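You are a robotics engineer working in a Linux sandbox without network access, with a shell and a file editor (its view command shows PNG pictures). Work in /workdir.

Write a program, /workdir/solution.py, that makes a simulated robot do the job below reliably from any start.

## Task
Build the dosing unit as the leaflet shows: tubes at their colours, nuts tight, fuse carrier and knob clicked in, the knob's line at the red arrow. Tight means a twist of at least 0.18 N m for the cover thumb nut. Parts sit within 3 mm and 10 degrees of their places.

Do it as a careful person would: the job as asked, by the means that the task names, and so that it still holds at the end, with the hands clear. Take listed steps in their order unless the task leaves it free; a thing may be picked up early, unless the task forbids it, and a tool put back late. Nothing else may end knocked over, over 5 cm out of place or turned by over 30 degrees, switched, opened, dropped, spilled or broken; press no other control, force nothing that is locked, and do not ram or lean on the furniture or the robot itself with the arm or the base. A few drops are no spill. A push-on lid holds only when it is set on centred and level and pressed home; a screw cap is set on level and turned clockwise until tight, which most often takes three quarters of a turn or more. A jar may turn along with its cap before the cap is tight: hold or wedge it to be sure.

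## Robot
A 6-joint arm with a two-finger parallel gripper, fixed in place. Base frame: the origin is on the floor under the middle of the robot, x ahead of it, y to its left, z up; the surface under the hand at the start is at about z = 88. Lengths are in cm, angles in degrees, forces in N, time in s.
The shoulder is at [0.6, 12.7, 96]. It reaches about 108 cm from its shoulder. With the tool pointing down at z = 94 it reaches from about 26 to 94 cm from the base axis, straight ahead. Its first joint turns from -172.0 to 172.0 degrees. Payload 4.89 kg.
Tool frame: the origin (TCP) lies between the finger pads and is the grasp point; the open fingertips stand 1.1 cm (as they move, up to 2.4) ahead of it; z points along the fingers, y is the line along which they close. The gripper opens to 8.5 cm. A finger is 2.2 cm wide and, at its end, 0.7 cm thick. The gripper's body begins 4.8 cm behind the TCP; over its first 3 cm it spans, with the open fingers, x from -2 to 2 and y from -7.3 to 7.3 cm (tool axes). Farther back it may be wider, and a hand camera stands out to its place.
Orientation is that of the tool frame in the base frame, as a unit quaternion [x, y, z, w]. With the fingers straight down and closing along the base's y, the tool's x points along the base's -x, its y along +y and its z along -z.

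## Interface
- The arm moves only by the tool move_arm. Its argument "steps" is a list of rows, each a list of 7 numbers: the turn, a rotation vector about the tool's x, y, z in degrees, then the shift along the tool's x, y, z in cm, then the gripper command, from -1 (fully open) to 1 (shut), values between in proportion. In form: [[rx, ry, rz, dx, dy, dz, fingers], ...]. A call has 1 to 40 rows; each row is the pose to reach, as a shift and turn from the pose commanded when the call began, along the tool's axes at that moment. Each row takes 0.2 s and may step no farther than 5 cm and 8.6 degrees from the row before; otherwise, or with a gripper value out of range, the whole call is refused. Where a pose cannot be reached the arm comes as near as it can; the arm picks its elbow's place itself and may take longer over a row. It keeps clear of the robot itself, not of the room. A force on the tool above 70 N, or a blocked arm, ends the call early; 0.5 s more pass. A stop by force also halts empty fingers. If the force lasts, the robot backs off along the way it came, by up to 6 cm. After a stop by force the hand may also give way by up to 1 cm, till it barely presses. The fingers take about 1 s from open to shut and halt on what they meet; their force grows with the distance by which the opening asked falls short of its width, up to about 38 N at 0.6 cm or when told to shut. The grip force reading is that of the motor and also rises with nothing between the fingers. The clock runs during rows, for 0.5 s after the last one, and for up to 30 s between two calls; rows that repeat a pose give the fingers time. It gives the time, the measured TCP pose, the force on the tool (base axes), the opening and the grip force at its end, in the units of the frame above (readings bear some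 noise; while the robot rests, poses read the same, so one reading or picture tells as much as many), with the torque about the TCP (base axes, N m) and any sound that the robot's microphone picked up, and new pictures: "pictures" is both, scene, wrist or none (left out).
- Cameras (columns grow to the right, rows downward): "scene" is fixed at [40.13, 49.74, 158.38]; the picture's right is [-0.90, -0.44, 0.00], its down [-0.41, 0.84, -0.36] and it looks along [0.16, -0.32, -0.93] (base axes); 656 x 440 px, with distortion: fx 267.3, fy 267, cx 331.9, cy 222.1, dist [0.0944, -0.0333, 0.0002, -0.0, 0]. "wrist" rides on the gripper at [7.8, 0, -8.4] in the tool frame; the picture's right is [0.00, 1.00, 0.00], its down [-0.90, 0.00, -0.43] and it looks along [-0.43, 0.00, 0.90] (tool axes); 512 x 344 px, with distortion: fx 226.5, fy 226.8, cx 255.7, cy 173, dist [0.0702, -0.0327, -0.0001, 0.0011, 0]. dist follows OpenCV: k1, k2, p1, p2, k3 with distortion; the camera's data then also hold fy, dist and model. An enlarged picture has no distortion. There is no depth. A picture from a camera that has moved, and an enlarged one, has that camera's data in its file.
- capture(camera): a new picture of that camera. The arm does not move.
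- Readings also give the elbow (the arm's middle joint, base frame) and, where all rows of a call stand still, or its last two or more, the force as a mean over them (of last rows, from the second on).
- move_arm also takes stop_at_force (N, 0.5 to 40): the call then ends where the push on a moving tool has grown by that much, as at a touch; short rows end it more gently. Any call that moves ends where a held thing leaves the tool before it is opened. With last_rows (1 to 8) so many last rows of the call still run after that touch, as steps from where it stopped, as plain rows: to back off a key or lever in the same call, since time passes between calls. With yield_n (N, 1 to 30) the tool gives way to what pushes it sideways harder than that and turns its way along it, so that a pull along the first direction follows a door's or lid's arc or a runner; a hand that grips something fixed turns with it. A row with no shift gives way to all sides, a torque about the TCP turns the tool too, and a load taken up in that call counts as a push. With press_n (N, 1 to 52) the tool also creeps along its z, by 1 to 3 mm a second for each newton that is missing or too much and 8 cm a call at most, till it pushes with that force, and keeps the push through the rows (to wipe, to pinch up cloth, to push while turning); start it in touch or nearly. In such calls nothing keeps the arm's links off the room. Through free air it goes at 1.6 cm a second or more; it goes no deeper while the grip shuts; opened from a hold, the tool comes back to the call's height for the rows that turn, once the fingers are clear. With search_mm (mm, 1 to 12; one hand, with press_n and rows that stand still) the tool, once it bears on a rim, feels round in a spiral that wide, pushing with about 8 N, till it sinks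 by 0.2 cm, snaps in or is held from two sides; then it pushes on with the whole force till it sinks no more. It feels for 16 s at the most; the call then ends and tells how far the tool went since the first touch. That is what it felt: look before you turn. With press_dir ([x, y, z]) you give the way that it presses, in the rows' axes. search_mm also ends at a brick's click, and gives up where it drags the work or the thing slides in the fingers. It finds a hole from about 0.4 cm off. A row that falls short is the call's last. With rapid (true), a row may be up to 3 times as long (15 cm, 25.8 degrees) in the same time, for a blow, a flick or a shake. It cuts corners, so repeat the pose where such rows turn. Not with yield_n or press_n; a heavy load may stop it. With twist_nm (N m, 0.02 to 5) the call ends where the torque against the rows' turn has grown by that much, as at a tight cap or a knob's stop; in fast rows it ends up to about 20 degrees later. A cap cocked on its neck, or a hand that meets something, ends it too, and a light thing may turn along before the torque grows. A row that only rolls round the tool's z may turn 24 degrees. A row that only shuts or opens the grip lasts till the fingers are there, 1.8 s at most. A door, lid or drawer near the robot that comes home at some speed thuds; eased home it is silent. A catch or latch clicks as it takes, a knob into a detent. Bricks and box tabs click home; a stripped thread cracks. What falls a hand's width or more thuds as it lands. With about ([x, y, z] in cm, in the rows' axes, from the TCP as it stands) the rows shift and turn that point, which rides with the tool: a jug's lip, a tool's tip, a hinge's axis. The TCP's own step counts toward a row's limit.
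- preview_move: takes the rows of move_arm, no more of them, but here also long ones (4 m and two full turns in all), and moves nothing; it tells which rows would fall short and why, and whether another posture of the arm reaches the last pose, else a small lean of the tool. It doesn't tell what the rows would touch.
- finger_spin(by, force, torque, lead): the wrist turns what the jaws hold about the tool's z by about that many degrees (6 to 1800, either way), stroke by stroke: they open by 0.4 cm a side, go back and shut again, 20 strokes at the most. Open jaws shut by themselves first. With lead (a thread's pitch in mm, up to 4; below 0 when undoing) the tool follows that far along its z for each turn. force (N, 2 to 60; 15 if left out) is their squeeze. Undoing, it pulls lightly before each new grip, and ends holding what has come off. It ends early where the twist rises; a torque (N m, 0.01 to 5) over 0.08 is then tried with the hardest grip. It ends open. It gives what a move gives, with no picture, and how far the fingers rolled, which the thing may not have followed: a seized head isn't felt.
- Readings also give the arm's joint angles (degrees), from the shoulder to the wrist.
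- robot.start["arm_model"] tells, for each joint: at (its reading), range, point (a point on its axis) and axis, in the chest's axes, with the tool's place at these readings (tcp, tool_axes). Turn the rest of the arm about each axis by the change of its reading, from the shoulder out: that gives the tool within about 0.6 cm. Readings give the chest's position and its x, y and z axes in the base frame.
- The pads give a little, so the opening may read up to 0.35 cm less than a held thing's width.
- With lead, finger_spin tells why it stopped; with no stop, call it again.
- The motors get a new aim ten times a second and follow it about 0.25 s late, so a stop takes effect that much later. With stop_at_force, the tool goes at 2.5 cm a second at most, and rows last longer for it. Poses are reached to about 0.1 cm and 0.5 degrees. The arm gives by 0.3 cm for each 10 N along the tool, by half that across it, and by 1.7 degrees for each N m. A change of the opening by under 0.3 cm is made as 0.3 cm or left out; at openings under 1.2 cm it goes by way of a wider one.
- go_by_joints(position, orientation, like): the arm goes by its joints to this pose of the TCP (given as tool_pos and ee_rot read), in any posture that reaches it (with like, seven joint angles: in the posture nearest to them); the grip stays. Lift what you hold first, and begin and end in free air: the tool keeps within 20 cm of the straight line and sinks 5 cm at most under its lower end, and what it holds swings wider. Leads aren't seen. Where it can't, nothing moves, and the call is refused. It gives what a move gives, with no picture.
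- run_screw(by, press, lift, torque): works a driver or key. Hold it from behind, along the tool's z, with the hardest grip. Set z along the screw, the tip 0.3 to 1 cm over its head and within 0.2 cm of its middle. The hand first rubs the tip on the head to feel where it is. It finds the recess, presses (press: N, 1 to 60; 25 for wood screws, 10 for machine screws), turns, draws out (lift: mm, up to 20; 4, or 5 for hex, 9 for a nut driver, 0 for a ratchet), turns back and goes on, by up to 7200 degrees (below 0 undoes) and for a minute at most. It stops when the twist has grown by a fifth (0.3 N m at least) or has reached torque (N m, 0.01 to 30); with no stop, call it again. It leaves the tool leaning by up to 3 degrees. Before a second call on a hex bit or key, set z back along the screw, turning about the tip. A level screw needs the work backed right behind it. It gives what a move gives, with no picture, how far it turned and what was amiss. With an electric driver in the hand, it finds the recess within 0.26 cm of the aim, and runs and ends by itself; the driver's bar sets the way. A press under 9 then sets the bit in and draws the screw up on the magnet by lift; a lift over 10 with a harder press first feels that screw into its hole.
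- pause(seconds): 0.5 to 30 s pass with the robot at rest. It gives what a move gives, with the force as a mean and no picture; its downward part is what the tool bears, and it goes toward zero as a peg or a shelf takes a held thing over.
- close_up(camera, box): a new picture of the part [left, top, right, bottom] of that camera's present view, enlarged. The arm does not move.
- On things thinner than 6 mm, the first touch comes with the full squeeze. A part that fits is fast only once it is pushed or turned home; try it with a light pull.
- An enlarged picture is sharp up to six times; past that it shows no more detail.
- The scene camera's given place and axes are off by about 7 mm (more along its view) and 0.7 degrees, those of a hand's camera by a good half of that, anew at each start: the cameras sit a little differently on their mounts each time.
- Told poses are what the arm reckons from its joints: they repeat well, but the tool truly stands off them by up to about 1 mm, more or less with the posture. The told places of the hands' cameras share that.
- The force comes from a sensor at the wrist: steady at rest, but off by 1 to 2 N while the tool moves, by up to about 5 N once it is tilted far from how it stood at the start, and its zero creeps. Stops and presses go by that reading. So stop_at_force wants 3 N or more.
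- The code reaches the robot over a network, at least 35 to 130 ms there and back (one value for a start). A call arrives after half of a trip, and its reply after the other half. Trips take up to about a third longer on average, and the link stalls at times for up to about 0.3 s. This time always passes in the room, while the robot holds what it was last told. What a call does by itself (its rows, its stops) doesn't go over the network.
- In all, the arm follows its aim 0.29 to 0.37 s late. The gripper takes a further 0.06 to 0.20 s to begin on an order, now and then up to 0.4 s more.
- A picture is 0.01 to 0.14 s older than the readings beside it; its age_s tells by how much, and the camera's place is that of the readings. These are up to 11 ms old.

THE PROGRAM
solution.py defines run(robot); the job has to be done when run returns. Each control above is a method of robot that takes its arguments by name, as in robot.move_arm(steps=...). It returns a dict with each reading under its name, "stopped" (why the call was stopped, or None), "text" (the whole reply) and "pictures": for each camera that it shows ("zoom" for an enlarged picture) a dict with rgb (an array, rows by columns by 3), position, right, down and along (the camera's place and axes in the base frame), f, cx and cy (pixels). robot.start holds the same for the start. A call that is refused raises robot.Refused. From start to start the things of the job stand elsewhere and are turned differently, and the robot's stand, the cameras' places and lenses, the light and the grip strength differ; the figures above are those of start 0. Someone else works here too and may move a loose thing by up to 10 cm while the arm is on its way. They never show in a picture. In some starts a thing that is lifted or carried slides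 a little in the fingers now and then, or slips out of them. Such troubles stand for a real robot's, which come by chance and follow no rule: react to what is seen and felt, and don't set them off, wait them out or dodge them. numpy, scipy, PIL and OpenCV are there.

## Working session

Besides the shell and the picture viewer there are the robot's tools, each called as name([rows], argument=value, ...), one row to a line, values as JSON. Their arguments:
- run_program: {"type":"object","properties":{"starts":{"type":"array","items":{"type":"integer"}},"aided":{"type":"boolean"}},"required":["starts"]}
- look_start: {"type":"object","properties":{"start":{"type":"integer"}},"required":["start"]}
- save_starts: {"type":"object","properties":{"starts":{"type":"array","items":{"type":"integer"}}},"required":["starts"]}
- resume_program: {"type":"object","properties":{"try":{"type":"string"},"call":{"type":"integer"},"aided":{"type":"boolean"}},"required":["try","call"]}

Start 0 reads:
time_s: 0.0
tool_pos: [38.1, 28.17, 123.69]
ee_rot: [0.0, 1.0, 0.0, 0.0]
ft_force: [0.0, 0.0, 0.0]
wrist_torque: [0.0, 0.0, 0.0]
gripper_width: 8.52
grasp_force: 0.0
joint angles: [23.0, -9.9, 0.0, 85.1, 75.2, 90.0, 23.0]
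elbow: [-1.0, -2.19, 137.88]
chest position: [0.0, 0.0, 96.0]
chest axes: [[1.0, 0.0, 0.0], [0.0, 1.0, 0.0], [0.0, 0.0, 1.0]]
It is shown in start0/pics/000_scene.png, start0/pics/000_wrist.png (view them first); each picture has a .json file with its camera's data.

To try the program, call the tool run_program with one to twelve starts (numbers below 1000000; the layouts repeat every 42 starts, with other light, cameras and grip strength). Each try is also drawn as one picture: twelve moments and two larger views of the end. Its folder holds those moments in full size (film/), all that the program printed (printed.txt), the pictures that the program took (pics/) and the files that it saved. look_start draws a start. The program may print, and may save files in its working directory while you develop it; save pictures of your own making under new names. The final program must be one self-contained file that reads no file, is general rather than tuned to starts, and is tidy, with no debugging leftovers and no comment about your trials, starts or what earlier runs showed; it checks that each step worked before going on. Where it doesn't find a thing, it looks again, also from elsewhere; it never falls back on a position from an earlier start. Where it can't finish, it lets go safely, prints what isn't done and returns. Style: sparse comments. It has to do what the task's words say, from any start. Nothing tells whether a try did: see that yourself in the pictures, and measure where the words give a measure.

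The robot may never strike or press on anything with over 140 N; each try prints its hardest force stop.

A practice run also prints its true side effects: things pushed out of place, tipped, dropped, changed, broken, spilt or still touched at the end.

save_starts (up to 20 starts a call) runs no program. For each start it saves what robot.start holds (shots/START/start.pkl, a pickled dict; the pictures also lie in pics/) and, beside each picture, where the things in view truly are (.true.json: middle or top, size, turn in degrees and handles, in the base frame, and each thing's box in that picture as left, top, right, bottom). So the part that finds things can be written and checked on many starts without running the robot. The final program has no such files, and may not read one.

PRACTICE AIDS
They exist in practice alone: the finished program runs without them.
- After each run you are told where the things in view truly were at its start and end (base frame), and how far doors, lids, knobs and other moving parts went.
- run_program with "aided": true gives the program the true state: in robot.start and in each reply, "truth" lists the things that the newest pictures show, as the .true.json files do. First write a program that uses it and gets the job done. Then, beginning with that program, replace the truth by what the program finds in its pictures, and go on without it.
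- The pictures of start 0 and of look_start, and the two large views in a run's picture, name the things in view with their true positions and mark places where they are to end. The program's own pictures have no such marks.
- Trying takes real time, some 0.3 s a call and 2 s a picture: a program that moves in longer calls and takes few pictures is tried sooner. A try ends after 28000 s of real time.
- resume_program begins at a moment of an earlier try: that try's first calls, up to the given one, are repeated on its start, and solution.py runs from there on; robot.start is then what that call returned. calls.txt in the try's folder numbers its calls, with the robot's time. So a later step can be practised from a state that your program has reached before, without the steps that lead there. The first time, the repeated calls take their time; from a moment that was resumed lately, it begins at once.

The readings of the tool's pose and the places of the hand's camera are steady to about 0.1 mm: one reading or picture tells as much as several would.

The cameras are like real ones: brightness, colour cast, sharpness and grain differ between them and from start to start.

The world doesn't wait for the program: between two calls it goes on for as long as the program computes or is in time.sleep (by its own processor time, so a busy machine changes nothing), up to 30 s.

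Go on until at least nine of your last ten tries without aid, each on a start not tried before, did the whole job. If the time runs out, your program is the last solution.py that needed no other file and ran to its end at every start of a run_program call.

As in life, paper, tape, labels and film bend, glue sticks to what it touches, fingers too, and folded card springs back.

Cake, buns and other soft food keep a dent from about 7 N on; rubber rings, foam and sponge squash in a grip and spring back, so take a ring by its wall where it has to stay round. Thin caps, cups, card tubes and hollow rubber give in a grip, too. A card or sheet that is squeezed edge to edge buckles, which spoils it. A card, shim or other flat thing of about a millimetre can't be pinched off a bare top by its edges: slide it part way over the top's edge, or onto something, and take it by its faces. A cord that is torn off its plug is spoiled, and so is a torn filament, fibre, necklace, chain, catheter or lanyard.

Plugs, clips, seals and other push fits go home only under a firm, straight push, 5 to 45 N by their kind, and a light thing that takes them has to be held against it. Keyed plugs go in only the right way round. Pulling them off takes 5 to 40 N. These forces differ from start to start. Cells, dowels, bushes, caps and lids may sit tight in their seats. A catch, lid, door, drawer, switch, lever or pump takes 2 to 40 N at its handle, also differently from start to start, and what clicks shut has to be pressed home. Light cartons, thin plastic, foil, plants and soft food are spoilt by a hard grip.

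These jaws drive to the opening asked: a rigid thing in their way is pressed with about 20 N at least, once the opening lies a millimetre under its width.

```bash
cd /workdir && ls -laR . | head -50 && cat start0/pics/*.json; nproc; free -g; python3 -c "import cv2, scipy, numpy; print(cv2.__version__, scipy.__version__, numpy.__version__)"; pip list 2>/dev/null
```

```text
.:
total 16
drwxr-xr-x  4 agent agent 4096 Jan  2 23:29 .
drwxr-xr-x 22 root  root  4096 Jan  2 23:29 ..
drwxr-xr-x  2 agent agent 4096 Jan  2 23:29 pics
drwxr-xr-x  3 agent agent 4096 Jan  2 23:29 start0

./pics:
total 8
drwxr-xr-x 2 agent agent 4096 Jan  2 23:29 .
drwxr-xr-x 4 agent agent 4096 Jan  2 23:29 ..

./start0:
total 12
drwxr-xr-x 3 agent agent 4096 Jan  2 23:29 .
drwxr-xr-x 4 agent agent 4096 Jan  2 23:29 ..
drwxr-xr-x 2 agent agent 4096 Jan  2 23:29 pics

./start0/pics:
total 724
drwxr-xr-x 2 agent agent   4096 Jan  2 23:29 .
drwxr-xr-x 3 agent agent   4096 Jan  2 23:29 ..
-rw-r--r-- 1 agent agent    270 Jan  1  1970 000_scene.json
-rw-r--r-- 1 agent agent 458601 Jan  1  1970 000_scene.png
-rw-r--r-- 1 agent agent    272 Jan  1  1970 000_wrist.json
-rw-r--r-- 1 agent agent 263808 Jan  1  1970 000_wrist.png
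{"position": [40.13, 49.74, 158.38], "right": [-0.8998, -0.4364, 0.0], "down": [-0.407, 0.8391, -0.361], "along": [0.1575, -0.3248, -0.9326], "f": 267.3, "cx": 331.9, "cy": 222.1, "fy": 267.0, "dist": [0.0944, -0.0333, 0.0002, -0.0, 0], "model": "radial", "age_s": 0.06}{"position": [30.39, 28.13, 132.15], "right": [-0.0001, 1.0, -0.0001], "down": [0.903, 0.0002, 0.4295], "along": [0.4295, -0.0001, -0.903], "f": 226.5, "cx": 255.7, "cy": 173.0, "fy": 226.8, "dist": [0.0702, -0.0327, -0.0001, 0.0011, 0], "model": "radial", "age_s": 0.035}2
               total        used        free      shared  buff/cache   available
Mem:               3           0           3           0           0           3
Swap:              0           0           0
4.12.0 1.16.1 2.3.5
```

View /workdir/start0/pics/000_scene.png

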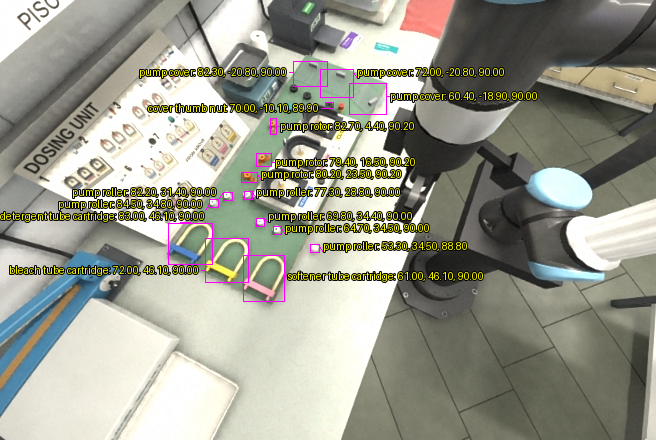

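View /workdir/start0/pics/000_wrist.png

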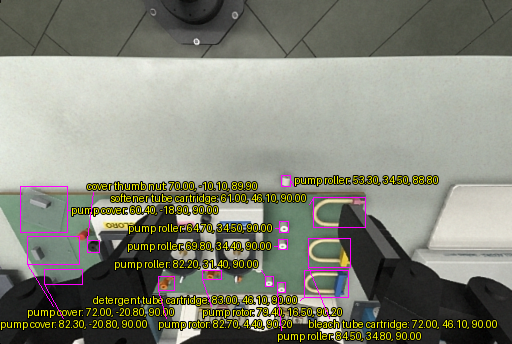

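save_starts(starts=[0,1,2,3,4,5,6,7,8,9,10,11,12,13,14,15,16,17,18,19])

```text
shots/0: start.pkl, pics/000_scene.true.json, pics/000_wrist.true.json
shots/1: start.pkl, pics/000_scene.true.json, pics/000_wrist.true.json
shots/2: start.pkl, pics/000_scene.true.json, pics/000_wrist.true.json
shots/3: start.pkl, pics/000_scene.true.json, pics/000_wrist.true.json
shots/4: start.pkl, pics/000_scene.true.json, pics/000_wrist.true.json
shots/5: start.pkl, pics/000_scene.true.json, pics/000_wrist.true.json
shots/6: start.pkl, pics/000_scene.true.json, pics/000_wrist.true.json
shots/7: start.pkl, pics/000_scene.true.json, pics/000_wrist.true.json
shots/8: start.pkl, pics/000_scene.true.json, pics/000_wrist.true.json
shots/9: start.pkl, pics/000_scene.true.json, pics/000_wrist.true.json
shots/10: start.pkl, pics/000_scene.true.json, pics/000_wrist.true.json
shots/11: start.pkl, pics/000_scene.true.json, pics/000_wrist.true.json
shots/12: start.pkl, pics/000_scene.true.json, pics/000_wrist.true.json
shots/13: start.pkl, pics/000_scene.true.json, pics/000_wrist.true.json
shots/14: start.pkl, pics/000_scene.true.json, pics/000_wrist.true.json
shots/15: start.pkl, pics/000_scene.true.json, pics/000_wrist.true.json
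shots/16: start.pkl, pics/000_scene.true.json, pics/000_wrist.true.json
shots/17: start.pkl, pics/000_scene.true.json, pics/000_wrist.true.json
shots/18: start.pkl, pics/000_scene.true.json, pics/000_wrist.true.json
shots/19: start.pkl, pics/000_scene.true.json, pics/000_wrist.true.json
```

look_start(start=1)

```text
time_s: 0.0
tool_pos: [8.22, 53.19, 117.57]
ee_rot: [0.0, 1.0, 0.0, 0.0]
ft_force: [0.0, 0.0, 0.0]
wrist_torque: [0.0, 0.0, 0.0]
gripper_width: 8.52
grasp_force: 0.1
joint angles: [73.0, 3.3, 0.0, 81.8, 85.1, 90.0, 73.0]
elbow: [6.01, 2.6, 138.38]
chest position: [-0.0, 0.0, 96.0]
chest axes: [[1.0, 0.0, 0.0], [0.0, 1.0, 0.0], [0.0, 0.0, 1.0]]
pictures: runs/002_start1/pics/000_scene.png, runs/002_start1/pics/000_wrist.png
```

```bash
cd /workdir && ls shots/0 shots/0/pics; python3 -c "
import pickle,json
d=pickle.load(open('shots/0/start.pkl','rb'))
for k,v in d.items():
    if k!='pictures': print(k,v)
for c,p in d['pictures'].items():
    print(c,{k:(v if k!='rgb' else v.shape) for k,v in p.items()})
"; cat shots/0/pics/000_scene.true.json
```

```text
shots/0:
pics
start.pkl

shots/0/pics:
000_scene.json
000_scene.png
000_scene.true.json
000_wrist.json
000_wrist.png
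000_wrist.true.json
stopped None
text time_s: 0.0
tool_pos: [38.1, 28.17, 123.69]
ee_rot: [0.0, 1.0, 0.0, 0.0]
ft_force: [0.0, 0.0, 0.0]
wrist_torque: [0.0, 0.0, 0.0]
gripper_width: 8.52
grasp_force: 0.0
joint angles: [23.0, -9.9, 0.0, 85.1, 75.2, 90.0, 23.0]
elbow: [-1.0, -2.19, 137.88]
chest position: [0.0, 0.0, 96.0]
chest axes: [[1.0, 0.0, 0.0], [0.0, 1.0, 0.0], [0.0, 0.0, 1.0]]
time_s 0.0
tool_pos [38.1, 28.17, 123.69]
ee_rot [0.0, 1.0, 0.0, 0.0]
ft_force [0.0, 0.0, 0.0]
wrist_torque [0.0, 0.0, 0.0]
gripper_width 8.52
grasp_force 0.0
joint angles [23.0, -9.9, 0.0, 85.1, 75.2, 90.0, 23.0]
elbow [-1.0, -2.19, 137.88]
chest position [0.0, 0.0, 96.0]
chest axes [[1.0, 0.0, 0.0], [0.0, 1.0, 0.0], [0.0, 0.0, 1.0]]
arm_model {'at': [22.97, -9.95, 0.0, 85.13, 75.19, 90.01, 22.96], 'range': [[-170.0, 170.0], [-95.0, 112.0], [0.0, 0.0], [2.0, 164.0], [-66.0, 273.0], [-170.0, 170.0], [-175.0, 175.0]], 'point': [[6.0, 0.0, 0.0], [0.61, 12.71, 0.0], [0.61, 12.71, 0.0], [-1.03, -2.22, 41.86], [33.86, 12.57, 51.88], [28.9, 24.26, 51.88], [38.11, 28.16, 41.89]], 'axis': [[0.0, 0.0, 1.0], [-0.3903, 0.9207, 0.0], [0.0, 0.0, 0.0], [-0.3903, 0.9207, 0.0], [0.3903, -0.9207, 0.0], [-0.9207, -0.3903, 0.0], [0.0001, -0.0002, -1.0]], 'slides': [False, False, False, False, False, False, False], 'tcp': [38.11, 28.16, 27.68], 'tool_axes': [[-1.0, -0.0002, -0.0001], [-0.0002, 1.0, -0.0002], [0.0001, -0.0002, -1.0]]}
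scene {'position': array([ 40.13,  49.74, 158.38]), 'right': array([-0.8998, -0.4364,  0.    ]), 'down': array([-0.407 ,  0.8391, -0.361 ]), 'along': array([ 0.1575, -0.3248, -0.9326]), 'f': 267.3, 'cx': 331.9, 'cy': 222.1, 'fy': 267.0, 'dist': array([ 0.0944, -0.0333,  0.0002, -0.    ,  0.    ]), 'model': 'radial', 'age_s': 0.06, 'rgb': (440, 656, 3)}
wrist {'position': array([ 30.39,  28.13, 132.15]), 'right': array([-1.e-04,  1.e+00, -1.e-04]), 'down': array([9.030e-01, 2.000e-04, 4.295e-01]), 'along': array([ 4.295e-01, -1.000e-04, -9.030e-01]), 'f': 226.5, 'cx': 255.7, 'cy': 173.0, 'fy': 226.8, 'dist': array([ 0.0702, -0.0327, -0.0001,  0.0011,  0.    ]), 'model': 'radial', 'age_s': 0.035, 'rgb': (344, 512, 3)}
{"time_s": 0.0, "things": [{"name": "pump rotor", "centre": [80.2, 23.5, 90.2], "size": [1.6, 4.8, 2.0], "yaw": 90.0, "tilt": 0, "foot_top_z": [89.2, 91.2], "box": [241, 172, 257, 182]}, {"name": "pump roller", "centre": [53.3, 34.5, 88.8], "size": [1.8, 1.8, 1.7], "yaw": -96.0, "tilt": 90, "foot_top_z": [87.7, 90.0], "box": [310, 244, 319, 252]}, {"name": "pump roller", "centre": [77.3, 28.8, 90.0], "size": [1.8, 1.8, 1.7], "yaw": 124.0, "tilt": 0, "foot_top_z": [89.2, 90.9], "box": [244, 191, 252, 199]}, {"name": "detergent tube cartridge", "centre": [83.0, 46.1, 90.0], "size": [8.0, 10.7, 1.9], "yaw": 180.0, "tilt": 0, "foot_top_z": [89.0, 90.9], "box": [168, 223, 212, 264]}, {"name": "pump cover", "centre": [60.4, -18.9, 90.0], "size": [8.4, 9.4, 1.7], "yaw": -117.0, "tilt": 0, "foot_top_z": [89.2, 90.9], "box": [349, 83, 386, 114]}, {"name": "pump rotor", "centre": [79.4, 16.5, 90.2], "size": [1.6, 4.8, 2.0], "yaw": 157.0, "tilt": 0, "foot_top_z": [89.2, 91.2], "box": [256, 153, 271, 166]}, {"name": "pump roller", "centre": [64.7, 34.5, 90.0], "size": [1.8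, 1.8, 1.7], "yaw": 167.0, "tilt": 0, "foot_top_z": [89.2, 90.9], "box": [273, 226, 281, 234]}, {"name": "pump roller", "centre": [82.2, 31.4, 90.0], "size": [1.8, 1.8, 1.7], "yaw": -52.0, "tilt": 0, "foot_top_z": [89.2, 90.9], "box": [223, 192, 232, 200]}, {"name": "softener tube cartridge", "centre": [61.0, 46.1, 90.0], "size": [8.0, 10.7, 1.9], "yaw": 180.0, "tilt": 0, "foot_top_z": [89.0, 90.9], "box": [243, 255, 284, 301]}, {"name": "pump cover", "centre": [72.0, -20.8, 90.0], "size": [8.4, 9.4, 1.7], "yaw": 0.0, "tilt": 0, "foot_top_z": [89.2, 90.9], "box": [321, 69, 352, 97]}, {"name": "pump rotor", "centre": [82.7, 4.4, 90.2], "size": [1.6, 4.8, 2.0], "yaw": 36.0, "tilt": 0, "foot_top_z": [89.2, 91.2], "box": [270, 118, 276, 134]}, {"name": "pump roller", "centre": [69.8, 34.4, 90.0], "size": [1.8, 1.8, 1.7], "yaw": -6.0, "tilt": 0, "foot_top_z": [89.2, 90.9], "box": [256, 218, 264, 226]}, {"name": "pump roller", "centre": [84.5, 34.8, 90.0], "size": [1.8, 1.8, 1.7], "yaw": -90.0, "tilt": 0, "foot_top_z": [89.2, 90.9], "box": [209, 199, 218, 207]}, {"name": "bleach tube cartridge", "centre": [72.0, 46.1, 90.0], "size": [8.0, 10.7, 1.9], "yaw": 180.0, "tilt": 0, "foot_top_z": [89.0, 90.9], "box": [205, 238, 248, 282]}, {"name": "pump cover", "centre": [82.3, -20.8, 90.0], "size": [8.4, 9.4, 1.7], "yaw": 0.0, "tilt": 0, "foot_top_z": [89.2, 90.9], "box": [293, 61, 327, 86]}, {"name": "cover thumb nut", "centre": [70.0, -10.1, 89.9], "size": [2.5, 2.5, 1.4], "yaw": 24.0, "tilt": 0, "foot_top_z": [89.2, 90.6], "box": [325, 102, 333, 108]}]}
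```

View /workdir/runs/002_start1/pics/000_scene.png

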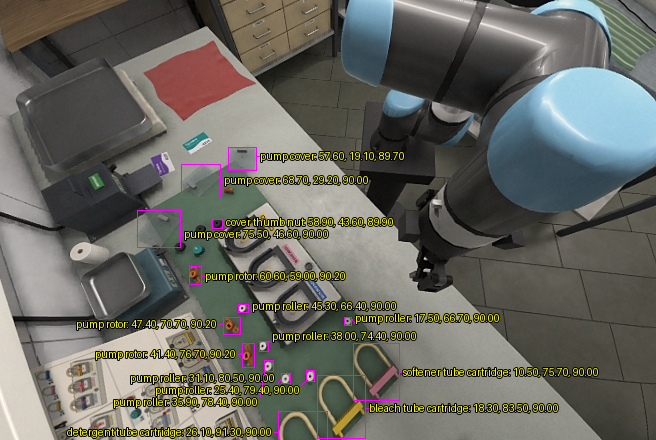

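```bash
cd /workdir && mkdir -p tmp && python3 -c "
import pickle,json,cv2,numpy as np
ims=[]
for s in range(12):
    d=pickle.load(open(f'shots/{s}/start.pkl','rb'))
    im=d['pictures']['scene']['rgb'][:,:,::-1].copy()
    print(s,im.shape,d['tool_pos'],d['joint angles'],d['pictures']['scene']['position'],d['pictures']['scene']['f'],d['pictures']['wrist']['f'],d['pictures']['wrist']['rgb'].shape, d['chest position'])
    cv2.putText(im,str(s),(10,30),0,1,(0,0,255),2)
    ims.append(cv2.resize(im,(656,440)))
cv2.imwrite('tmp/a.png',np.vstack([np.hstack(ims[i:i+3]) for i in range(0,12,3)]))
"
python3 -c "
import json
for s in range(20):
    t=json.load(open(f'/workdir/shots/{s}/pics/000_scene.true.json'))['things']
    from collections import Counter
    print(s,dict(Counter(x['name'] for x in t)), [(x['name'],x['tilt'],x['centre'][2]) for x in t if x['tilt']>3])
"
```

```text
0 (440, 656, 3) [38.1, 28.17, 123.69] [23.0, -9.9, 0.0, 85.1, 75.2, 90.0, 23.0] [ 40.13  49.74 158.38] 267.3 226.5 (344, 512, 3) [0.0, 0.0, 96.0]
1 (440, 656, 3) [8.22, 53.19, 117.57] [73.0, 3.3, 0.0, 81.8, 85.1, 90.0, 73.0] [ 22.03  64.71 158.39] 233.8 226.5 (344, 512, 3) [-0.0, 0.0, 96.0]
2 (440, 656, 3) [31.3, 35.01, 116.76] [36.1, -10.9, 0.0, 96.2, 85.3, 90.0, 36.1] [ 22.11  64.8  158.37] 272.4 226.5 (344, 512, 3) [-0.02, -0.02, 95.99]
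3 (440, 656, 3) [41.21, 17.52, 122.19] [6.5, -15.2, 0.0, 91.3, 76.2, 90.0, 6.5] [ 22.34  49.94 158.36] 297.2 226.5 (344, 512, 3) [0.0, -0.0, 96.01]
4 (440, 656, 3) [36.16, 33.04, 123.75] [30.2, -7.1, 0.0, 82.7, 75.6, 90.0, 30.2] [ 40.19  49.6  158.47] 324.9 226.5 (344, 512, 3) [0.0, -0.01, 96.0]
5 (440, 656, 3) [38.98, 38.45, 121.97] [34.0, 0.5, 0.0, 78.2, 78.8, 90.0, 34.1] [ 40.16  50.09 158.36] 296.5 226.5 (344, 512, 3) [0.01, -0.01, 96.0]
6 (440, 656, 3) [46.25, -10.45, 123.97] [-33.3, -11.5, 0.0, 85.9, 74.6, 90.1, -33.3] [  5.39 -49.89 158.39] 244.3 226.5 (344, 512, 3) [0.0, -0.01, 95.98]
7 (440, 656, 3) [34.86, 32.15, 124.95] [30.1, -8.9, 0.0, 82.4, 73.6, 90.1, 30.1] [ 40.42 -64.55 158.61] 276.5 226.5 (344, 512, 3) [0.01, 0.01, 96.01]
8 (440, 656, 3) [28.35, 38.05, 120.24] [41.9, -9.0, 0.0, 89.5, 80.6, 90.0, 41.9] [ 40.    64.84 142.4 ] 233.8 226.5 (344, 512, 3) [-0.0, 0.01, 95.99]
9 (440, 656, 3) [44.69, -20.83, 122.66] [-46.0, -8.6, 0.0, 85.6, 77.0, 90.1, -46.0] [ 40.17  49.51 158.57] 311.3 226.5 (344, 512, 3) [0.0, -0.01, 95.99]
10 (440, 656, 3) [47.68, 2.43, 119.12] [-15.4, -12.6, 0.0, 94.0, 81.5, 90.0, -15.4] [ 39.99 -49.79 158.36] 233.8 226.5 (344, 512, 3) [-0.01, -0.0, 95.99]
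11 (440, 656, 3) [31.78, 22.3, 124.92] [17.8, -21.3, 0.0, 91.1, 69.8, 90.0, 17.7] [ 22.13  49.88 158.41] 244.7 226.5 (344, 512, 3) [0.01, -0.01, 95.99]
0 {'pump rotor': 3, 'pump roller': 6, 'detergent tube cartridge': 1, 'pump cover': 3, 'softener tube cartridge': 1, 'bleach tube cartridge': 1, 'cover thumb nut': 1} [('pump roller', 90, 88.8)]
1 {'pump rotor': 3, 'pump roller': 6, 'detergent tube cartridge': 1, 'pump cover': 3, 'softener tube cartridge': 1, 'bleach tube cartridge': 1, 'cover thumb nut': 1} [('pump cover', 8, 89.7)]
2 {'pump rotor': 3, 'pump roller': 6, 'detergent tube cartridge': 1, 'pump cover': 3, 'softener tube cartridge': 1, 'bleach tube cartridge': 1, 'cover thumb nut': 1} []
3 {'pump rotor': 3, 'pump roller': 6, 'detergent tube cartridge': 1, 'pump cover': 3, 'softener tube cartridge': 1, 'bleach tube cartridge': 1, 'cover thumb nut': 1} [('pump cover', 8, 89.5)]
4 {'pump rotor': 3, 'pump roller': 6, 'detergent tube cartridge': 1, 'pump cover': 3, 'softener tube cartridge': 1, 'bleach tube cartridge': 1, 'cover thumb nut': 1} [('pump cover', 11, 89.6), ('pump cover', 13, 89.8)]
5 {'pump rotor': 3, 'pump roller': 6, 'detergent tube cartridge': 1, 'pump cover': 3, 'softener tube cartridge': 1, 'bleach tube cartridge': 1, 'cover thumb nut': 1} [('pump cover', 8, 89.6), ('pump cover', 10, 89.9)]
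6 {'pump rotor': 3, 'pump roller': 6, 'detergent tube cartridge': 1, 'pump cover': 3, 'softener tube cartridge': 1, 'bleach tube cartridge': 1, 'cover thumb nut': 1} []
7 {'pump rotor': 3, 'pump roller': 6, 'detergent tube cartridge': 1, 'pump cover': 3, 'softener tube cartridge': 1, 'bleach tube cartridge': 1, 'cover thumb nut': 1} [('pump cover', 10, 89.9), ('pump cover', 10, 89.9)]
8 {'pump rotor': 3, 'pump roller': 6, 'detergent tube cartridge': 1, 'pump cover': 3, 'softener tube cartridge': 1, 'bleach tube cartridge': 1, 'cover thumb nut': 1} [('pump cover', 9, 89.5), ('pump cover', 12, 89.9)]
9 {'pump rotor': 3, 'pump roller': 6, 'detergent tube cartridge': 1, 'pump cover': 3, 'softener tube cartridge': 1, 'bleach tube cartridge': 1, 'cover thumb nut': 1} [('pump cover', 8, 89.5)]
10 {'pump rotor': 3, 'pump roller': 6, 'detergent tube cartridge': 1, 'pump cover': 3, 'softener tube cartridge': 1, 'bleach tube cartridge': 1, 'cover thumb nut': 1} [('pump cover', 11, 90.0)]
11 {'pump rotor': 3, 'pump roller': 6, 'detergent tube cartridge': 1, 'pump cover': 3, 'softener tube cartridge': 1, 'bleach tube cartridge': 1, 'cover thumb nut': 1} [('pump cover', 12, 89.7), ('softener tube cartridge', 9, 89.3)]
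12 {'pump rotor': 3, 'pump roller': 6, 'detergent tube cartridge': 1, 'pump cover': 3, 'softener tube cartridge': 1, 'bleach tube cartridge': 1, 'cover thumb nut': 1} []
13 {'pump rotor': 3, 'pump roller': 6, 'detergent tube cartridge': 1, 'pump cover': 3, 'softener tube cartridge': 1, 'bleach tube cartridge': 1, 'cover thumb nut': 1} [('pump cover', 7, 89.6)]
14 {'pump rotor': 3, 'pump roller': 6, 'detergent tube cartridge': 1, 'pump cover': 3, 'softener tube cartridge': 1, 'bleach tube cartridge': 1, 'cover thumb nut': 1} [('pump cover', 12, 89.9)]
15 {'pump rotor': 3, 'pump roller': 6, 'detergent tube cartridge': 1, 'pump cover': 3, 'softener tube cartridge': 1, 'bleach tube cartridge': 1, 'cover thumb nut': 1} []
16 {'pump rotor': 3, 'pump roller': 6, 'detergent tube cartridge': 1, 'pump cover': 3, 'softener tube cartridge': 1, 'bleach tube cartridge': 1, 'cover thumb nut': 1} [('pump cover', 9, 89.7), ('pump cover', 11, 90.0)]
17 {'pump rotor': 3, 'pump roller': 6, 'detergent tube cartridge': 1, 'pump cover': 3, 'softener tube cartridge': 1, 'bleach tube cartridge': 1, 'cover thumb nut': 1} [('pump cover', 7, 89.9)]
18 {'pump rotor': 3, 'pump roller': 6, 'detergent tube cartridge': 1, 'pump cover': 3, 'softener tube cartridge': 1, 'bleach tube cartridge': 1, 'cover thumb nut': 1} [('pump roller', 90, 88.8), ('pump cover', 13, 89.9)]
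19 {'pump rotor': 3, 'pump roller': 4, 'detergent tube cartridge': 1, 'pump cover': 3, 'softener tube cartridge': 1, 'bleach tube cartridge': 1, 'cover thumb nut': 3} [('pump cover', 7, 89.5)]
```

View /workdir/tmp/a.png

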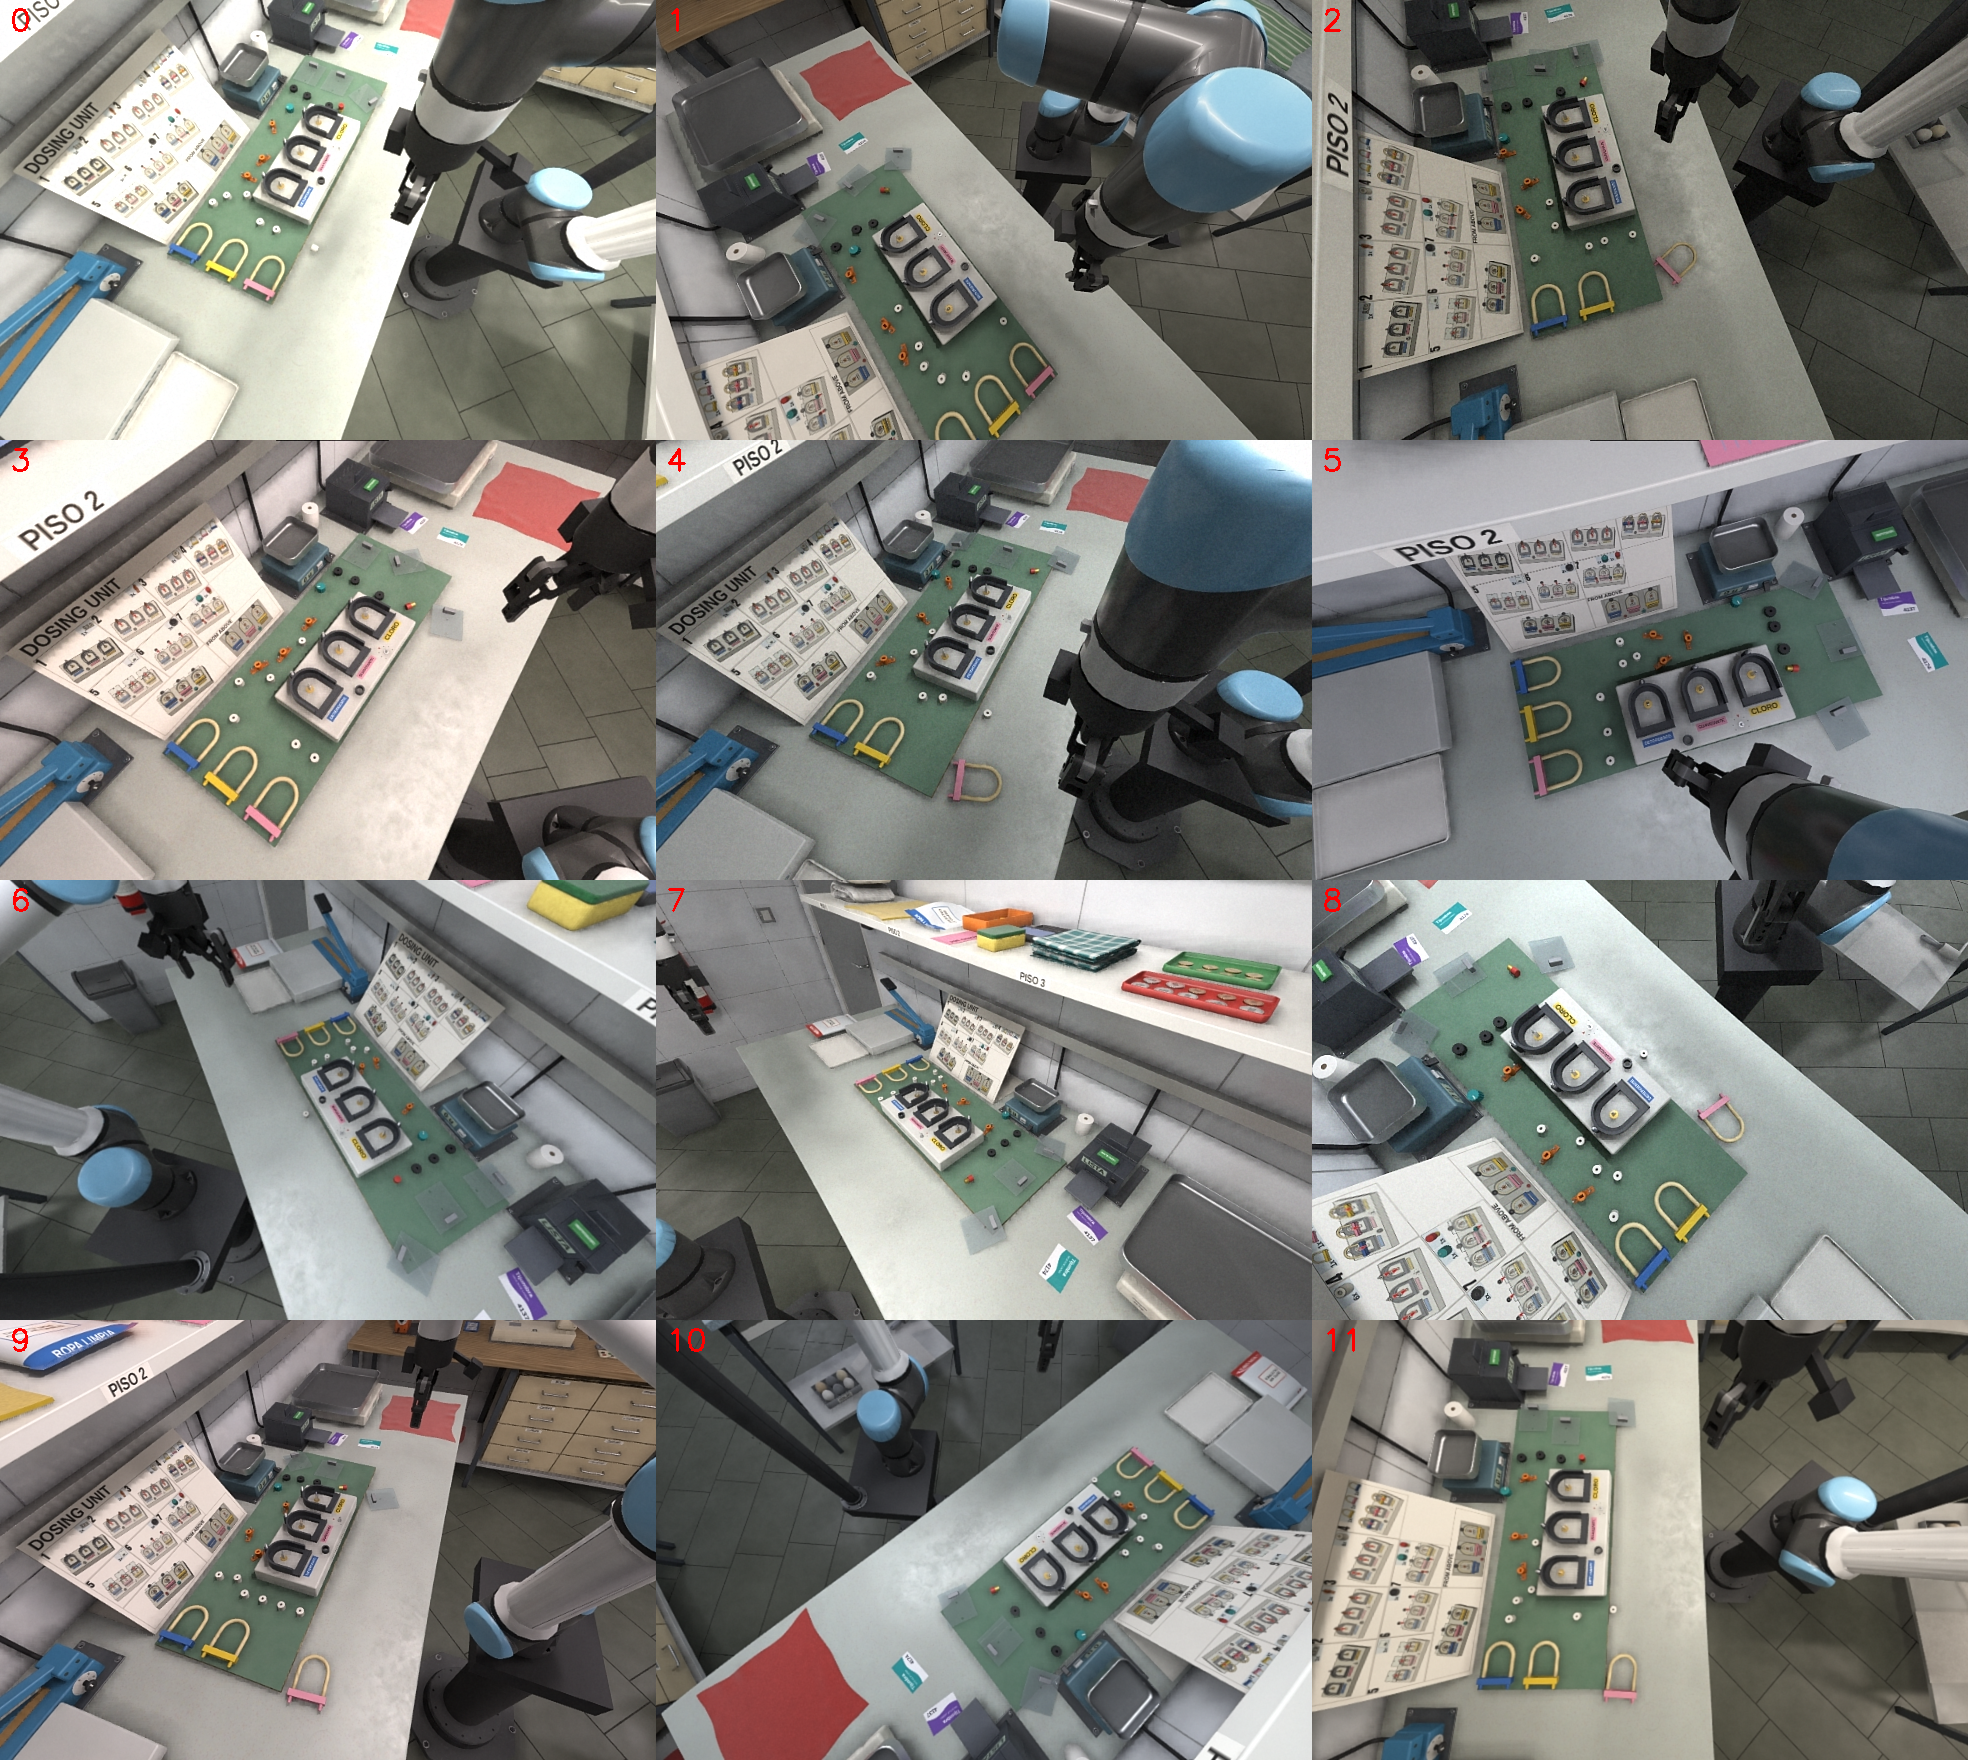

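save_starts(starts=[20,21,22,23,24,25,26,27,28,29,30,31,32,33,34,35,36,37,38,39])

```text
shots/20: start.pkl, pics/000_scene.true.json, pics/000_wrist.true.json
shots/21: start.pkl, pics/000_scene.true.json, pics/000_wrist.true.json
shots/22: start.pkl, pics/000_scene.true.json, pics/000_wrist.true.json
shots/23: start.pkl, pics/000_scene.true.json, pics/000_wrist.true.json
shots/24: start.pkl, pics/000_scene.true.json, pics/000_wrist.true.json
shots/25: start.pkl, pics/000_scene.true.json, pics/000_wrist.true.json
shots/26: start.pkl, pics/000_scene.true.json, pics/000_wrist.true.json
shots/27: start.pkl, pics/000_scene.true.json, pics/000_wrist.true.json
shots/28: start.pkl, pics/000_scene.true.json, pics/000_wrist.true.json
shots/29: start.pkl, pics/000_scene.true.json, pics/000_wrist.true.json
shots/30: start.pkl, pics/000_scene.true.json, pics/000_wrist.true.json
shots/31: start.pkl, pics/000_scene.true.json, pics/000_wrist.true.json
shots/32: start.pkl, pics/000_scene.true.json, pics/000_wrist.true.json
shots/33: start.pkl, pics/000_scene.true.json, pics/000_wrist.true.json
shots/34: start.pkl, pics/000_scene.true.json, pics/000_wrist.true.json
shots/35: start.pkl, pics/000_scene.true.json, pics/000_wrist.true.json
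shots/36: start.pkl, pics/000_scene.true.json, pics/000_wrist.true.json
shots/37: start.pkl, pics/000_scene.true.json, pics/000_wrist.true.json
shots/38: start.pkl, pics/000_scene.true.json, pics/000_wrist.true.json
shots/39: start.pkl, pics/000_scene.true.json, pics/000_wrist.true.json
```

save_starts(starts=[40,41,42,43,84])

```text
shots/40: start.pkl, pics/000_scene.true.json, pics/000_wrist.true.json
shots/41: start.pkl, pics/000_scene.true.json, pics/000_wrist.true.json
shots/42: start.pkl, pics/000_scene.true.json, pics/000_wrist.true.json
shots/43: start.pkl, pics/000_scene.true.json, pics/000_wrist.true.json
shots/84: start.pkl, pics/000_scene.true.json, pics/000_wrist.true.json
```

```bash
cd /workdir && cat > solution.py <<'EOF'
import numpy as np, pickle
from scipy.spatial.transform import Rotation as Rot

def down(yaw):
    return Rot.from_euler('z', yaw, degrees=True) * Rot.from_quat([0,1,0,0])

class Arm:
    def __init__(s, robot):
        s.r = robot; s.last = robot.start
        s.p = np.array(robot.start['tool_pos'], float); s.R = Rot.from_quat(robot.start['ee_rot']); s.g = -1
    def go(s, p, R, **kw):
        p = np.array(p, float)
        d = s.R.inv().apply(p - s.p); rv = (s.R.inv() * R).as_rotvec(degrees=True)
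        n = int(max(1, np.ceil(np.linalg.norm(d) / 4), np.ceil(np.linalg.norm(rv) / 8)))
        rows = [[*(rv * k / n), *(d * k / n), s.g] for k in range(1, n + 1)]
        rows.append(rows[-1])
        s.last = s.r.move_arm(steps=[[float(v) for v in r] for r in rows], **kw)
        s.p, s.R = p, R
        print(s.last['text'])
        return s.last

def run(robot):
    a = Arm(robot)
    print(robot.start.get('truth'))
    r = robot.close_up(camera='scene', box=[10,20,260,250]); print(r['text'], {k:(v if k!='rgb' else v.shape) for k,v in r['pictures']['zoom'].items()}, r.keys())
    R = Rot.from_euler('y', -25, degrees=True) * down(0)
    a.go([72,28,122], R, pictures='wrist')
    for b in ([100,60,260,170],[250,60,410,170],[100,160,260,270],[250,160,410,270]):
        r = robot.close_up(camera='wrist', box=b)
    print(r['text'], {k:(v if k!='rgb' else v.shape) for k,v in r['pictures']['zoom'].items()})
    R = Rot.from_euler('y', 25.4, degrees=True) * down(0)
    for p in ([72,30,112],[72,8,112],[72,-14,112]):
        r = a.go(p, R, pictures='both')
        print(r.get('truth'))
        robot.close_up(camera='wrist', box=[128,86,384,258])
EOF
```

```text
(no output)
```

run_program(starts=[0], aided=true)

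```text
start 0: the program ran to its end; ended at 10 s after 12 calls; force stops 0; side effects: none; picture: runs/005_start0/film.png
truly, at the start (base frame, cm): pump rotor middle [80.2, 23.5, 90.2], turned 90.0 degrees; pump roller middle [53.3, 34.5, 88.8], turned -96.0 degrees; pump roller middle [77.3, 28.8, 90.0], turned 124.0 degrees; detergent tube cartridge middle [83.0, 46.1, 90.0], turned 180.0 degrees; pump cover middle [60.4, -18.9, 90.0], turned -117.0 degrees; pump rotor middle [79.4, 16.5, 90.2], turned 157.0 degrees; pump roller middle [64.7, 34.5, 90.0], turned 167.0 degrees; pump roller middle [82.2, 31.4, 90.0], turned -52.0 degrees; softener tube cartridge middle [61.0, 46.1, 90.0], turned 180.0 degrees; pump cover middle [72.0, -20.8, 90.0], turned 0.0 degrees; pump rotor middle [82.7, 4.4, 90.2], turned 36.0 degrees; pump roller middle [69.8, 34.4, 90.0], turned -6.0 degrees; pump roller middle [84.5, 34.8, 90.0], turned -90.0 degrees; bleach tube cartridge middle [72.0, 46.1, 90.0], turned 180.0 degrees; pump cover middle [82.3, -20.8, 90.0], turned 0.0 degrees; cover thumb nut middle [70.0, -10.1, 89.9], turned 24.0 degrees
truly, at the end (base frame, cm): pump rotor middle [80.2, 23.5, 90.2], turned 90.0 degrees; pump roller middle [53.3, 34.5, 88.8], turned -96.0 degrees; pump roller middle [77.3, 28.8, 90.0], turned 124.0 degrees; detergent tube cartridge middle [83.0, 46.1, 90.0], turned 180.0 degrees; pump cover middle [60.4, -18.9, 90.0], turned -117.0 degrees; pump rotor middle [79.4, 16.5, 90.2], turned 157.0 degrees; pump roller middle [64.7, 34.5, 90.0], turned 167.0 degrees; pump roller middle [82.2, 31.4, 90.0], turned -52.0 degrees; softener tube cartridge middle [61.0, 46.1, 90.0], turned 180.0 degrees; pump cover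 middle [72.0, -20.8, 90.0], turned 0.0 degrees; pump rotor middle [82.7, 4.4, 90.2], turned 36.0 degrees; pump roller middle [69.8, 34.4, 90.0], turned -6.0 degrees; pump roller middle [84.5, 34.8, 90.0], turned -90.0 degrees; bleach tube cartridge middle [72.0, 46.1, 90.0], turned 180.0 degrees; pump cover middle [82.3, -20.8, 90.0], turned 0.0 degrees; cover thumb nut middle [70.0, -10.1, 89.9], turned 24.0 degrees
 8.52
grasp_force: 0.1
joint angles: [-23.4, 26.4, 0.0, 52.9, 73.7, 92.7, -23.4]
elbow: [23.6, -6.91, 134.11]
joints allow a turn about the tool's z of: [190.0, -150.0]
chest position: [0.0, 0.0, 96.0]
chest axes: [[1.0, -0.0001, 0.0], [0.0001, 1.0, 0.0], [0.0, 0.0, 1.0]]
hardest press of base, trunk or arm so far: 67 N
stops so far: 1
[{'name': 'pump rotor', 'centre': [80.2, 23.5, 90.2], 'size': [1.6, 4.8, 2.0], 'yaw': 90.0, 'tilt': 0, 'foot_top_z': [89.2, 91.2]}, {'name': 'pump roller', 'centre': [53.3, 34.5, 88.8], 'size': [1.8, 1.8, 1.7], 'yaw': -96.0, 'tilt': 90, 'foot_top_z': [87.7, 90.0]}, {'name': 'pump roller', 'centre': [77.3, 28.8, 90.0], 'size': [1.8, 1.8, 1.7], 'yaw': 124.0, 'tilt': 0, 'foot_top_z': [89.2, 90.9]}, {'name': 'detergent tube cartridge', 'centre': [83.0, 46.1, 90.0], 'size': [8.0, 10.7, 1.9], 'yaw': 180.0, 'tilt': 0, 'foot_top_z': [89.0, 90.9]}, {'name': 'pump cover', 'centre': [60.4, -18.9, 90.0], 'size': [8.4, 9.4, 1.7], 'yaw': -117.0, 'tilt': 0, 'foot_top_z': [89.2, 90.9]}, {'name': 'pump rotor', 'centre': [79.4, 16.5, 90.2], 'size': [1.6, 4.8, 2.0], 'yaw': 157.0, 'tilt': 0, 'foot_top_z': [89.2, 91.2]}, {'name': 'pump roller', 'centre': [64.7, 34.5, 90.0], 'size': [1.8, 1.8, 1.7], 'yaw': 167.0, 'tilt': 0, 'foot_top_z': [89.2, 90.9]}, {'name': 'pump roller', 'centre': [82.2, 31.4, 90.0], 'size': [1.8, 1.8, 1.7], 'yaw': -52.0, 'tilt':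 0, 'foot_top_z': [89.2, 90.9]}, {'name': 'softener tube cartridge', 'centre': [61.0, 46.1, 90.0], 'size': [8.0, 10.7, 1.9], 'yaw': 180.0, 'tilt': 0, 'foot_top_z': [89.0, 90.9]}, {'name': 'pump cover', 'centre': [72.0, -20.8, 90.0], 'size': [8.4, 9.4, 1.7], 'yaw': 0.0, 'tilt': 0, 'foot_top_z': [89.2, 90.9]}, {'name': 'pump rotor', 'centre': [82.7, 4.4, 90.2], 'size': [1.6, 4.8, 2.0], 'yaw': 36.0, 'tilt': 0, 'foot_top_z': [89.2, 91.2]}, {'name': 'pump roller', 'centre': [69.8, 34.4, 90.0], 'size': [1.8, 1.8, 1.7], 'yaw': -6.0, 'tilt': 0, 'foot_top_z': [89.2, 90.9]}, {'name': 'pump roller', 'centre': [84.5, 34.8, 90.0], 'size': [1.8, 1.8, 1.7], 'yaw': -90.0, 'tilt': 0, 'foot_top_z': [89.2, 90.9]}, {'name': 'bleach tube cartridge', 'centre': [72.0, 46.1, 90.0], 'size': [8.0, 10.7, 1.9], 'yaw': 180.0, 'tilt': 0, 'foot_top_z': [89.0, 90.9]}, {'name': 'pump cover', 'centre': [82.3, -20.8, 90.0], 'size': [8.4, 9.4, 1.7], 'yaw': 0.0, 'tilt': 0, 'foot_top_z': [89.2, 90.9]}, {'name': 'cover thumb nut', 'centre': [70.0, -10.1, 89.9], 'size': [2.5, 2.5, 1.4], 'yaw': 24.0, 'tilt': 0, 'foot_top_z': [89.2, 90.6]}]
```

```bash
cd /workdir/runs/005_start0 && ls -R . | head -80; cat calls.txt; cut -c1-400 printed.txt
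```

```text
.:
calls.txt
film
film.png
pics
printed.txt
solution.py

./film:
00_0s.png
01_0s.png
02_6s.png
03_6s.png
04_6s.png
05_8s.png
06_8s.png
07_10s.png
08_10s.png
09_10s.png
10_10s.png
11_10s.png

./pics:
000_scene.json
000_scene.png
000_wrist.json
000_wrist.png
001_zoom.json
001_zoom.png
002_wrist.json
002_wrist.png
003_zoom.json
003_zoom.png
004_zoom.json
004_zoom.png
005_zoom.json
005_zoom.png
006_zoom.json
006_zoom.png
007_scene.json
007_scene.png
007_wrist.json
007_wrist.png
008_zoom.json
008_zoom.png
009_scene.json
009_scene.png
009_wrist.json
009_wrist.png
010_zoom.json
010_zoom.png
011_scene.json
011_scene.png
011_wrist.json
011_wrist.png
012_zoom.json
012_zoom.png
1 0.1 s close_up
2 2.8 s move_arm
3 2.9 s close_up
4 3.0 s close_up
5 3.1 s close_up
6 3.2 s close_up
7 5.8 s move_arm
8 5.9 s close_up
9 8.1 s move_arm
10 8.2 s close_up
11 10.3 s move_arm
12 10.4 s close_up
[{'name': 'pump rotor', 'centre': [80.2, 23.5, 90.2], 'size': [1.6, 4.8, 2.0], 'yaw': 90.0, 'tilt': 0, 'foot_top_z': [89.2, 91.2]}, {'name': 'pump roller', 'centre': [53.3, 34.5, 88.8], 'size': [1.8, 1.8, 1.7], 'yaw': -96.0, 'tilt': 90, 'foot_top_z': [87.7, 90.0]}, {'name': 'pump roller', 'centre': [77.3, 28.8, 90.0], 'size': [1.8, 1.8, 1.7], 'yaw': 124.0, 'tilt': 0, 'foot_top_z': [89.2, 90.9]}, {
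2.00 times; it has an f, cx and cy of its own {'position': array([ 40.13,  49.74, 158.38]), 'right': array([-0.8998, -0.4364,  0.    ]), 'down': array([-0.407 ,  0.8391, -0.361 ]), 'along': array([ 0.1575, -0.3248, -0.9326]), 'f': 535.4, 'cx': 632.1, 'cy': 388.2, 'age_s': 0.063, 'rgb': (444, 656, 3)} dict_keys(['stopped', 'text', '2.00 times; it has an f, cx and cy of its own', 'truth', 'pictures'
time_s: 2.8
tool_pos: [72.01, 28.0, 121.96]
ee_rot: [0.001, 0.977, 0.001, 0.214]
ft_force: [0.0, 0.5, 1.2]
wrist_torque: [-0.08, 0.09, -0.02]
gripper_width: 8.52
grasp_force: 0.0
joint angles: [14.2, 17.6, 0.0, 67.5, 109.2, 95.8, 13.0]
elbow: [18.32, 3.8, 136.51]
joints allow a turn about the tool's z of: [160.0, -180.0]
chest position: [0.0, 0.0, 96.0]
chest axes: [[1.0, 0.0, 0.0], [0.0, 1.0, 0.0], [0.0, 0.0, 1.0]]
3.18 times; it has an f, cx and cy of its own {'position': array([ 61.47,  27.96, 126.45]), 'right': array([2.0e-04, 1.0e+00, 1.9e-03]), 'down': array([ 0.6397, -0.0016,  0.7686]), 'along': array([ 0.7686,  0.001 , -0.6397]), 'f': 719.7, 'cx': 26.3, 'cy': 41.1, 'age_s': 0.037, 'rgb': (346, 512, 3)}
time_s: 5.8
tool_pos: [70.47, 29.36, 116.07]
ee_rot: [-0.001, 0.999, -0.004, -0.053]
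ft_force: [-0.2, 0.3, -1.0]
wrist_torque: [-0.02, -0.01, 0.01]
gripper_width: 8.52
grasp_force: 0.1
joint angles: [13.2, 34.8, 0.0, 40.0, 68.8, 89.0, 13.1]
elbow: [29.39, 6.21, 130.9]
out of reach, approached as far as the arm can: row 7 (row 7: joint 3 at its end (1 is at the shoulder); short by 1.1 cm and 5.0 degrees)
joints allow a turn about the tool's z of: [160.0, -180.0]
the wrist leant on something, up to 67 N
chest position: [0.01, 0.0, 96.0]
chest axes: [[1.0, 0.0, 0.0], [0.0, 1.0, 0.0], [0.0, 0.0, 1.0]]
hardest press of base, trunk or arm so far: 67 N
stops so far: 1
stopped in row 7: the arm was blocked; the commanded pose is now the measured one
[{'name': 'pump rotor', 'centre': [80.2, 23.5, 90.2], 'size': [1.6, 4.8, 2.0], 'yaw': 90.0, 'tilt': 0, 'foot_top_z': [89.2, 91.2]}, {'name': 'pump roller', 'centre': [53.3, 34.5, 88.8], 'size': [1.8, 1.8, 1.7], 'yaw': -96.0, 'tilt': 90, 'foot_top_z': [87.7, 90.0]}, {'name': 'pump roller', 'centre': [77.3, 28.8, 90.0], 'size': [1.8, 1.8, 1.7], 'yaw': 124.0, 'tilt': 0, 'foot_top_z': [89.2, 90.9]}, {
time_s: 8.1
tool_pos: [70.5, 7.32, 116.22]
ee_rot: [-0.001, 0.999, -0.003, -0.053]
ft_force: [-0.8, 1.8, -0.8]
wrist_torque: [-0.22, -0.11, 0.05]
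gripper_width: 8.52
grasp_force: 0.1
joint angles: [-5.1, 24.5, 0.0, 55.8, 74.2, 90.9, -5.1]
elbow: [23.59, -0.89, 134.7]
joints allow a turn about the tool's z of: [180.0, -170.0]
chest position: [0.0, 0.0, 96.0]
chest axes: [[1.0, -0.0001, 0.0], [0.0001, 1.0, 0.0], [0.0, 0.0, 1.0]]
hardest press of base, trunk or arm so far: 67 N
stops so far: 1
[{'name': 'pump rotor', 'centre': [80.2, 23.5, 90.2], 'size': [1.6, 4.8, 2.0], 'yaw': 90.0, 'tilt': 0, 'foot_top_z': [89.2, 91.2]}, {'name': 'pump roller', 'centre': [53.3, 34.5, 88.8], 'size': [1.8, 1.8, 1.7], 'yaw': -96.0, 'tilt': 90, 'foot_top_z': [87.7, 90.0]}, {'name': 'pump roller', 'centre': [77.3, 28.8, 90.0], 'size': [1.8, 1.8, 1.7], 'yaw': 124.0, 'tilt': 0, 'foot_top_z': [89.2, 90.9]}, {
time_s: 10.3
tool_pos: [70.54, -14.64, 116.33]
ee_rot: [-0.001, 0.999, -0.003, -0.054]
ft_force: [-0.7, 0.6, -1.2]
wrist_torque: [-0.04, -0.08, 0.02]
gripper_width: 8.52
grasp_force: 0.1
joint angles: [-23.4, 26.4, 0.0, 52.9, 73.7, 92.7, -23.4]
elbow: [23.6, -6.91, 134.11]
joints allow a turn about the tool's z of: [190.0, -150.0]
chest position: [0.0, 0.0, 96.0]
chest axes: [[1.0, -0.0001, 0.0], [0.0001, 1.0, 0.0], [0.0, 0.0, 1.0]]
hardest press of base, trunk or arm so far: 67 N
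stops so far: 1
[{'name': 'pump rotor', 'centre': [80.2, 23.5, 90.2], 'size': [1.6, 4.8, 2.0], 'yaw': 90.0, 'tilt': 0, 'foot_top_z': [89.2, 91.2]}, {'name': 'pump roller', 'centre': [53.3, 34.5, 88.8], 'size': [1.8, 1.8, 1.7], 'yaw': -96.0, 'tilt': 90, 'foot_top_z': [87.7, 90.0]}, {'name': 'pump roller', 'centre': [77.3, 28.8, 90.0], 'size': [1.8, 1.8, 1.7], 'yaw': 124.0, 'tilt': 0, 'foot_top_z': [89.2, 90.9]}, {
```

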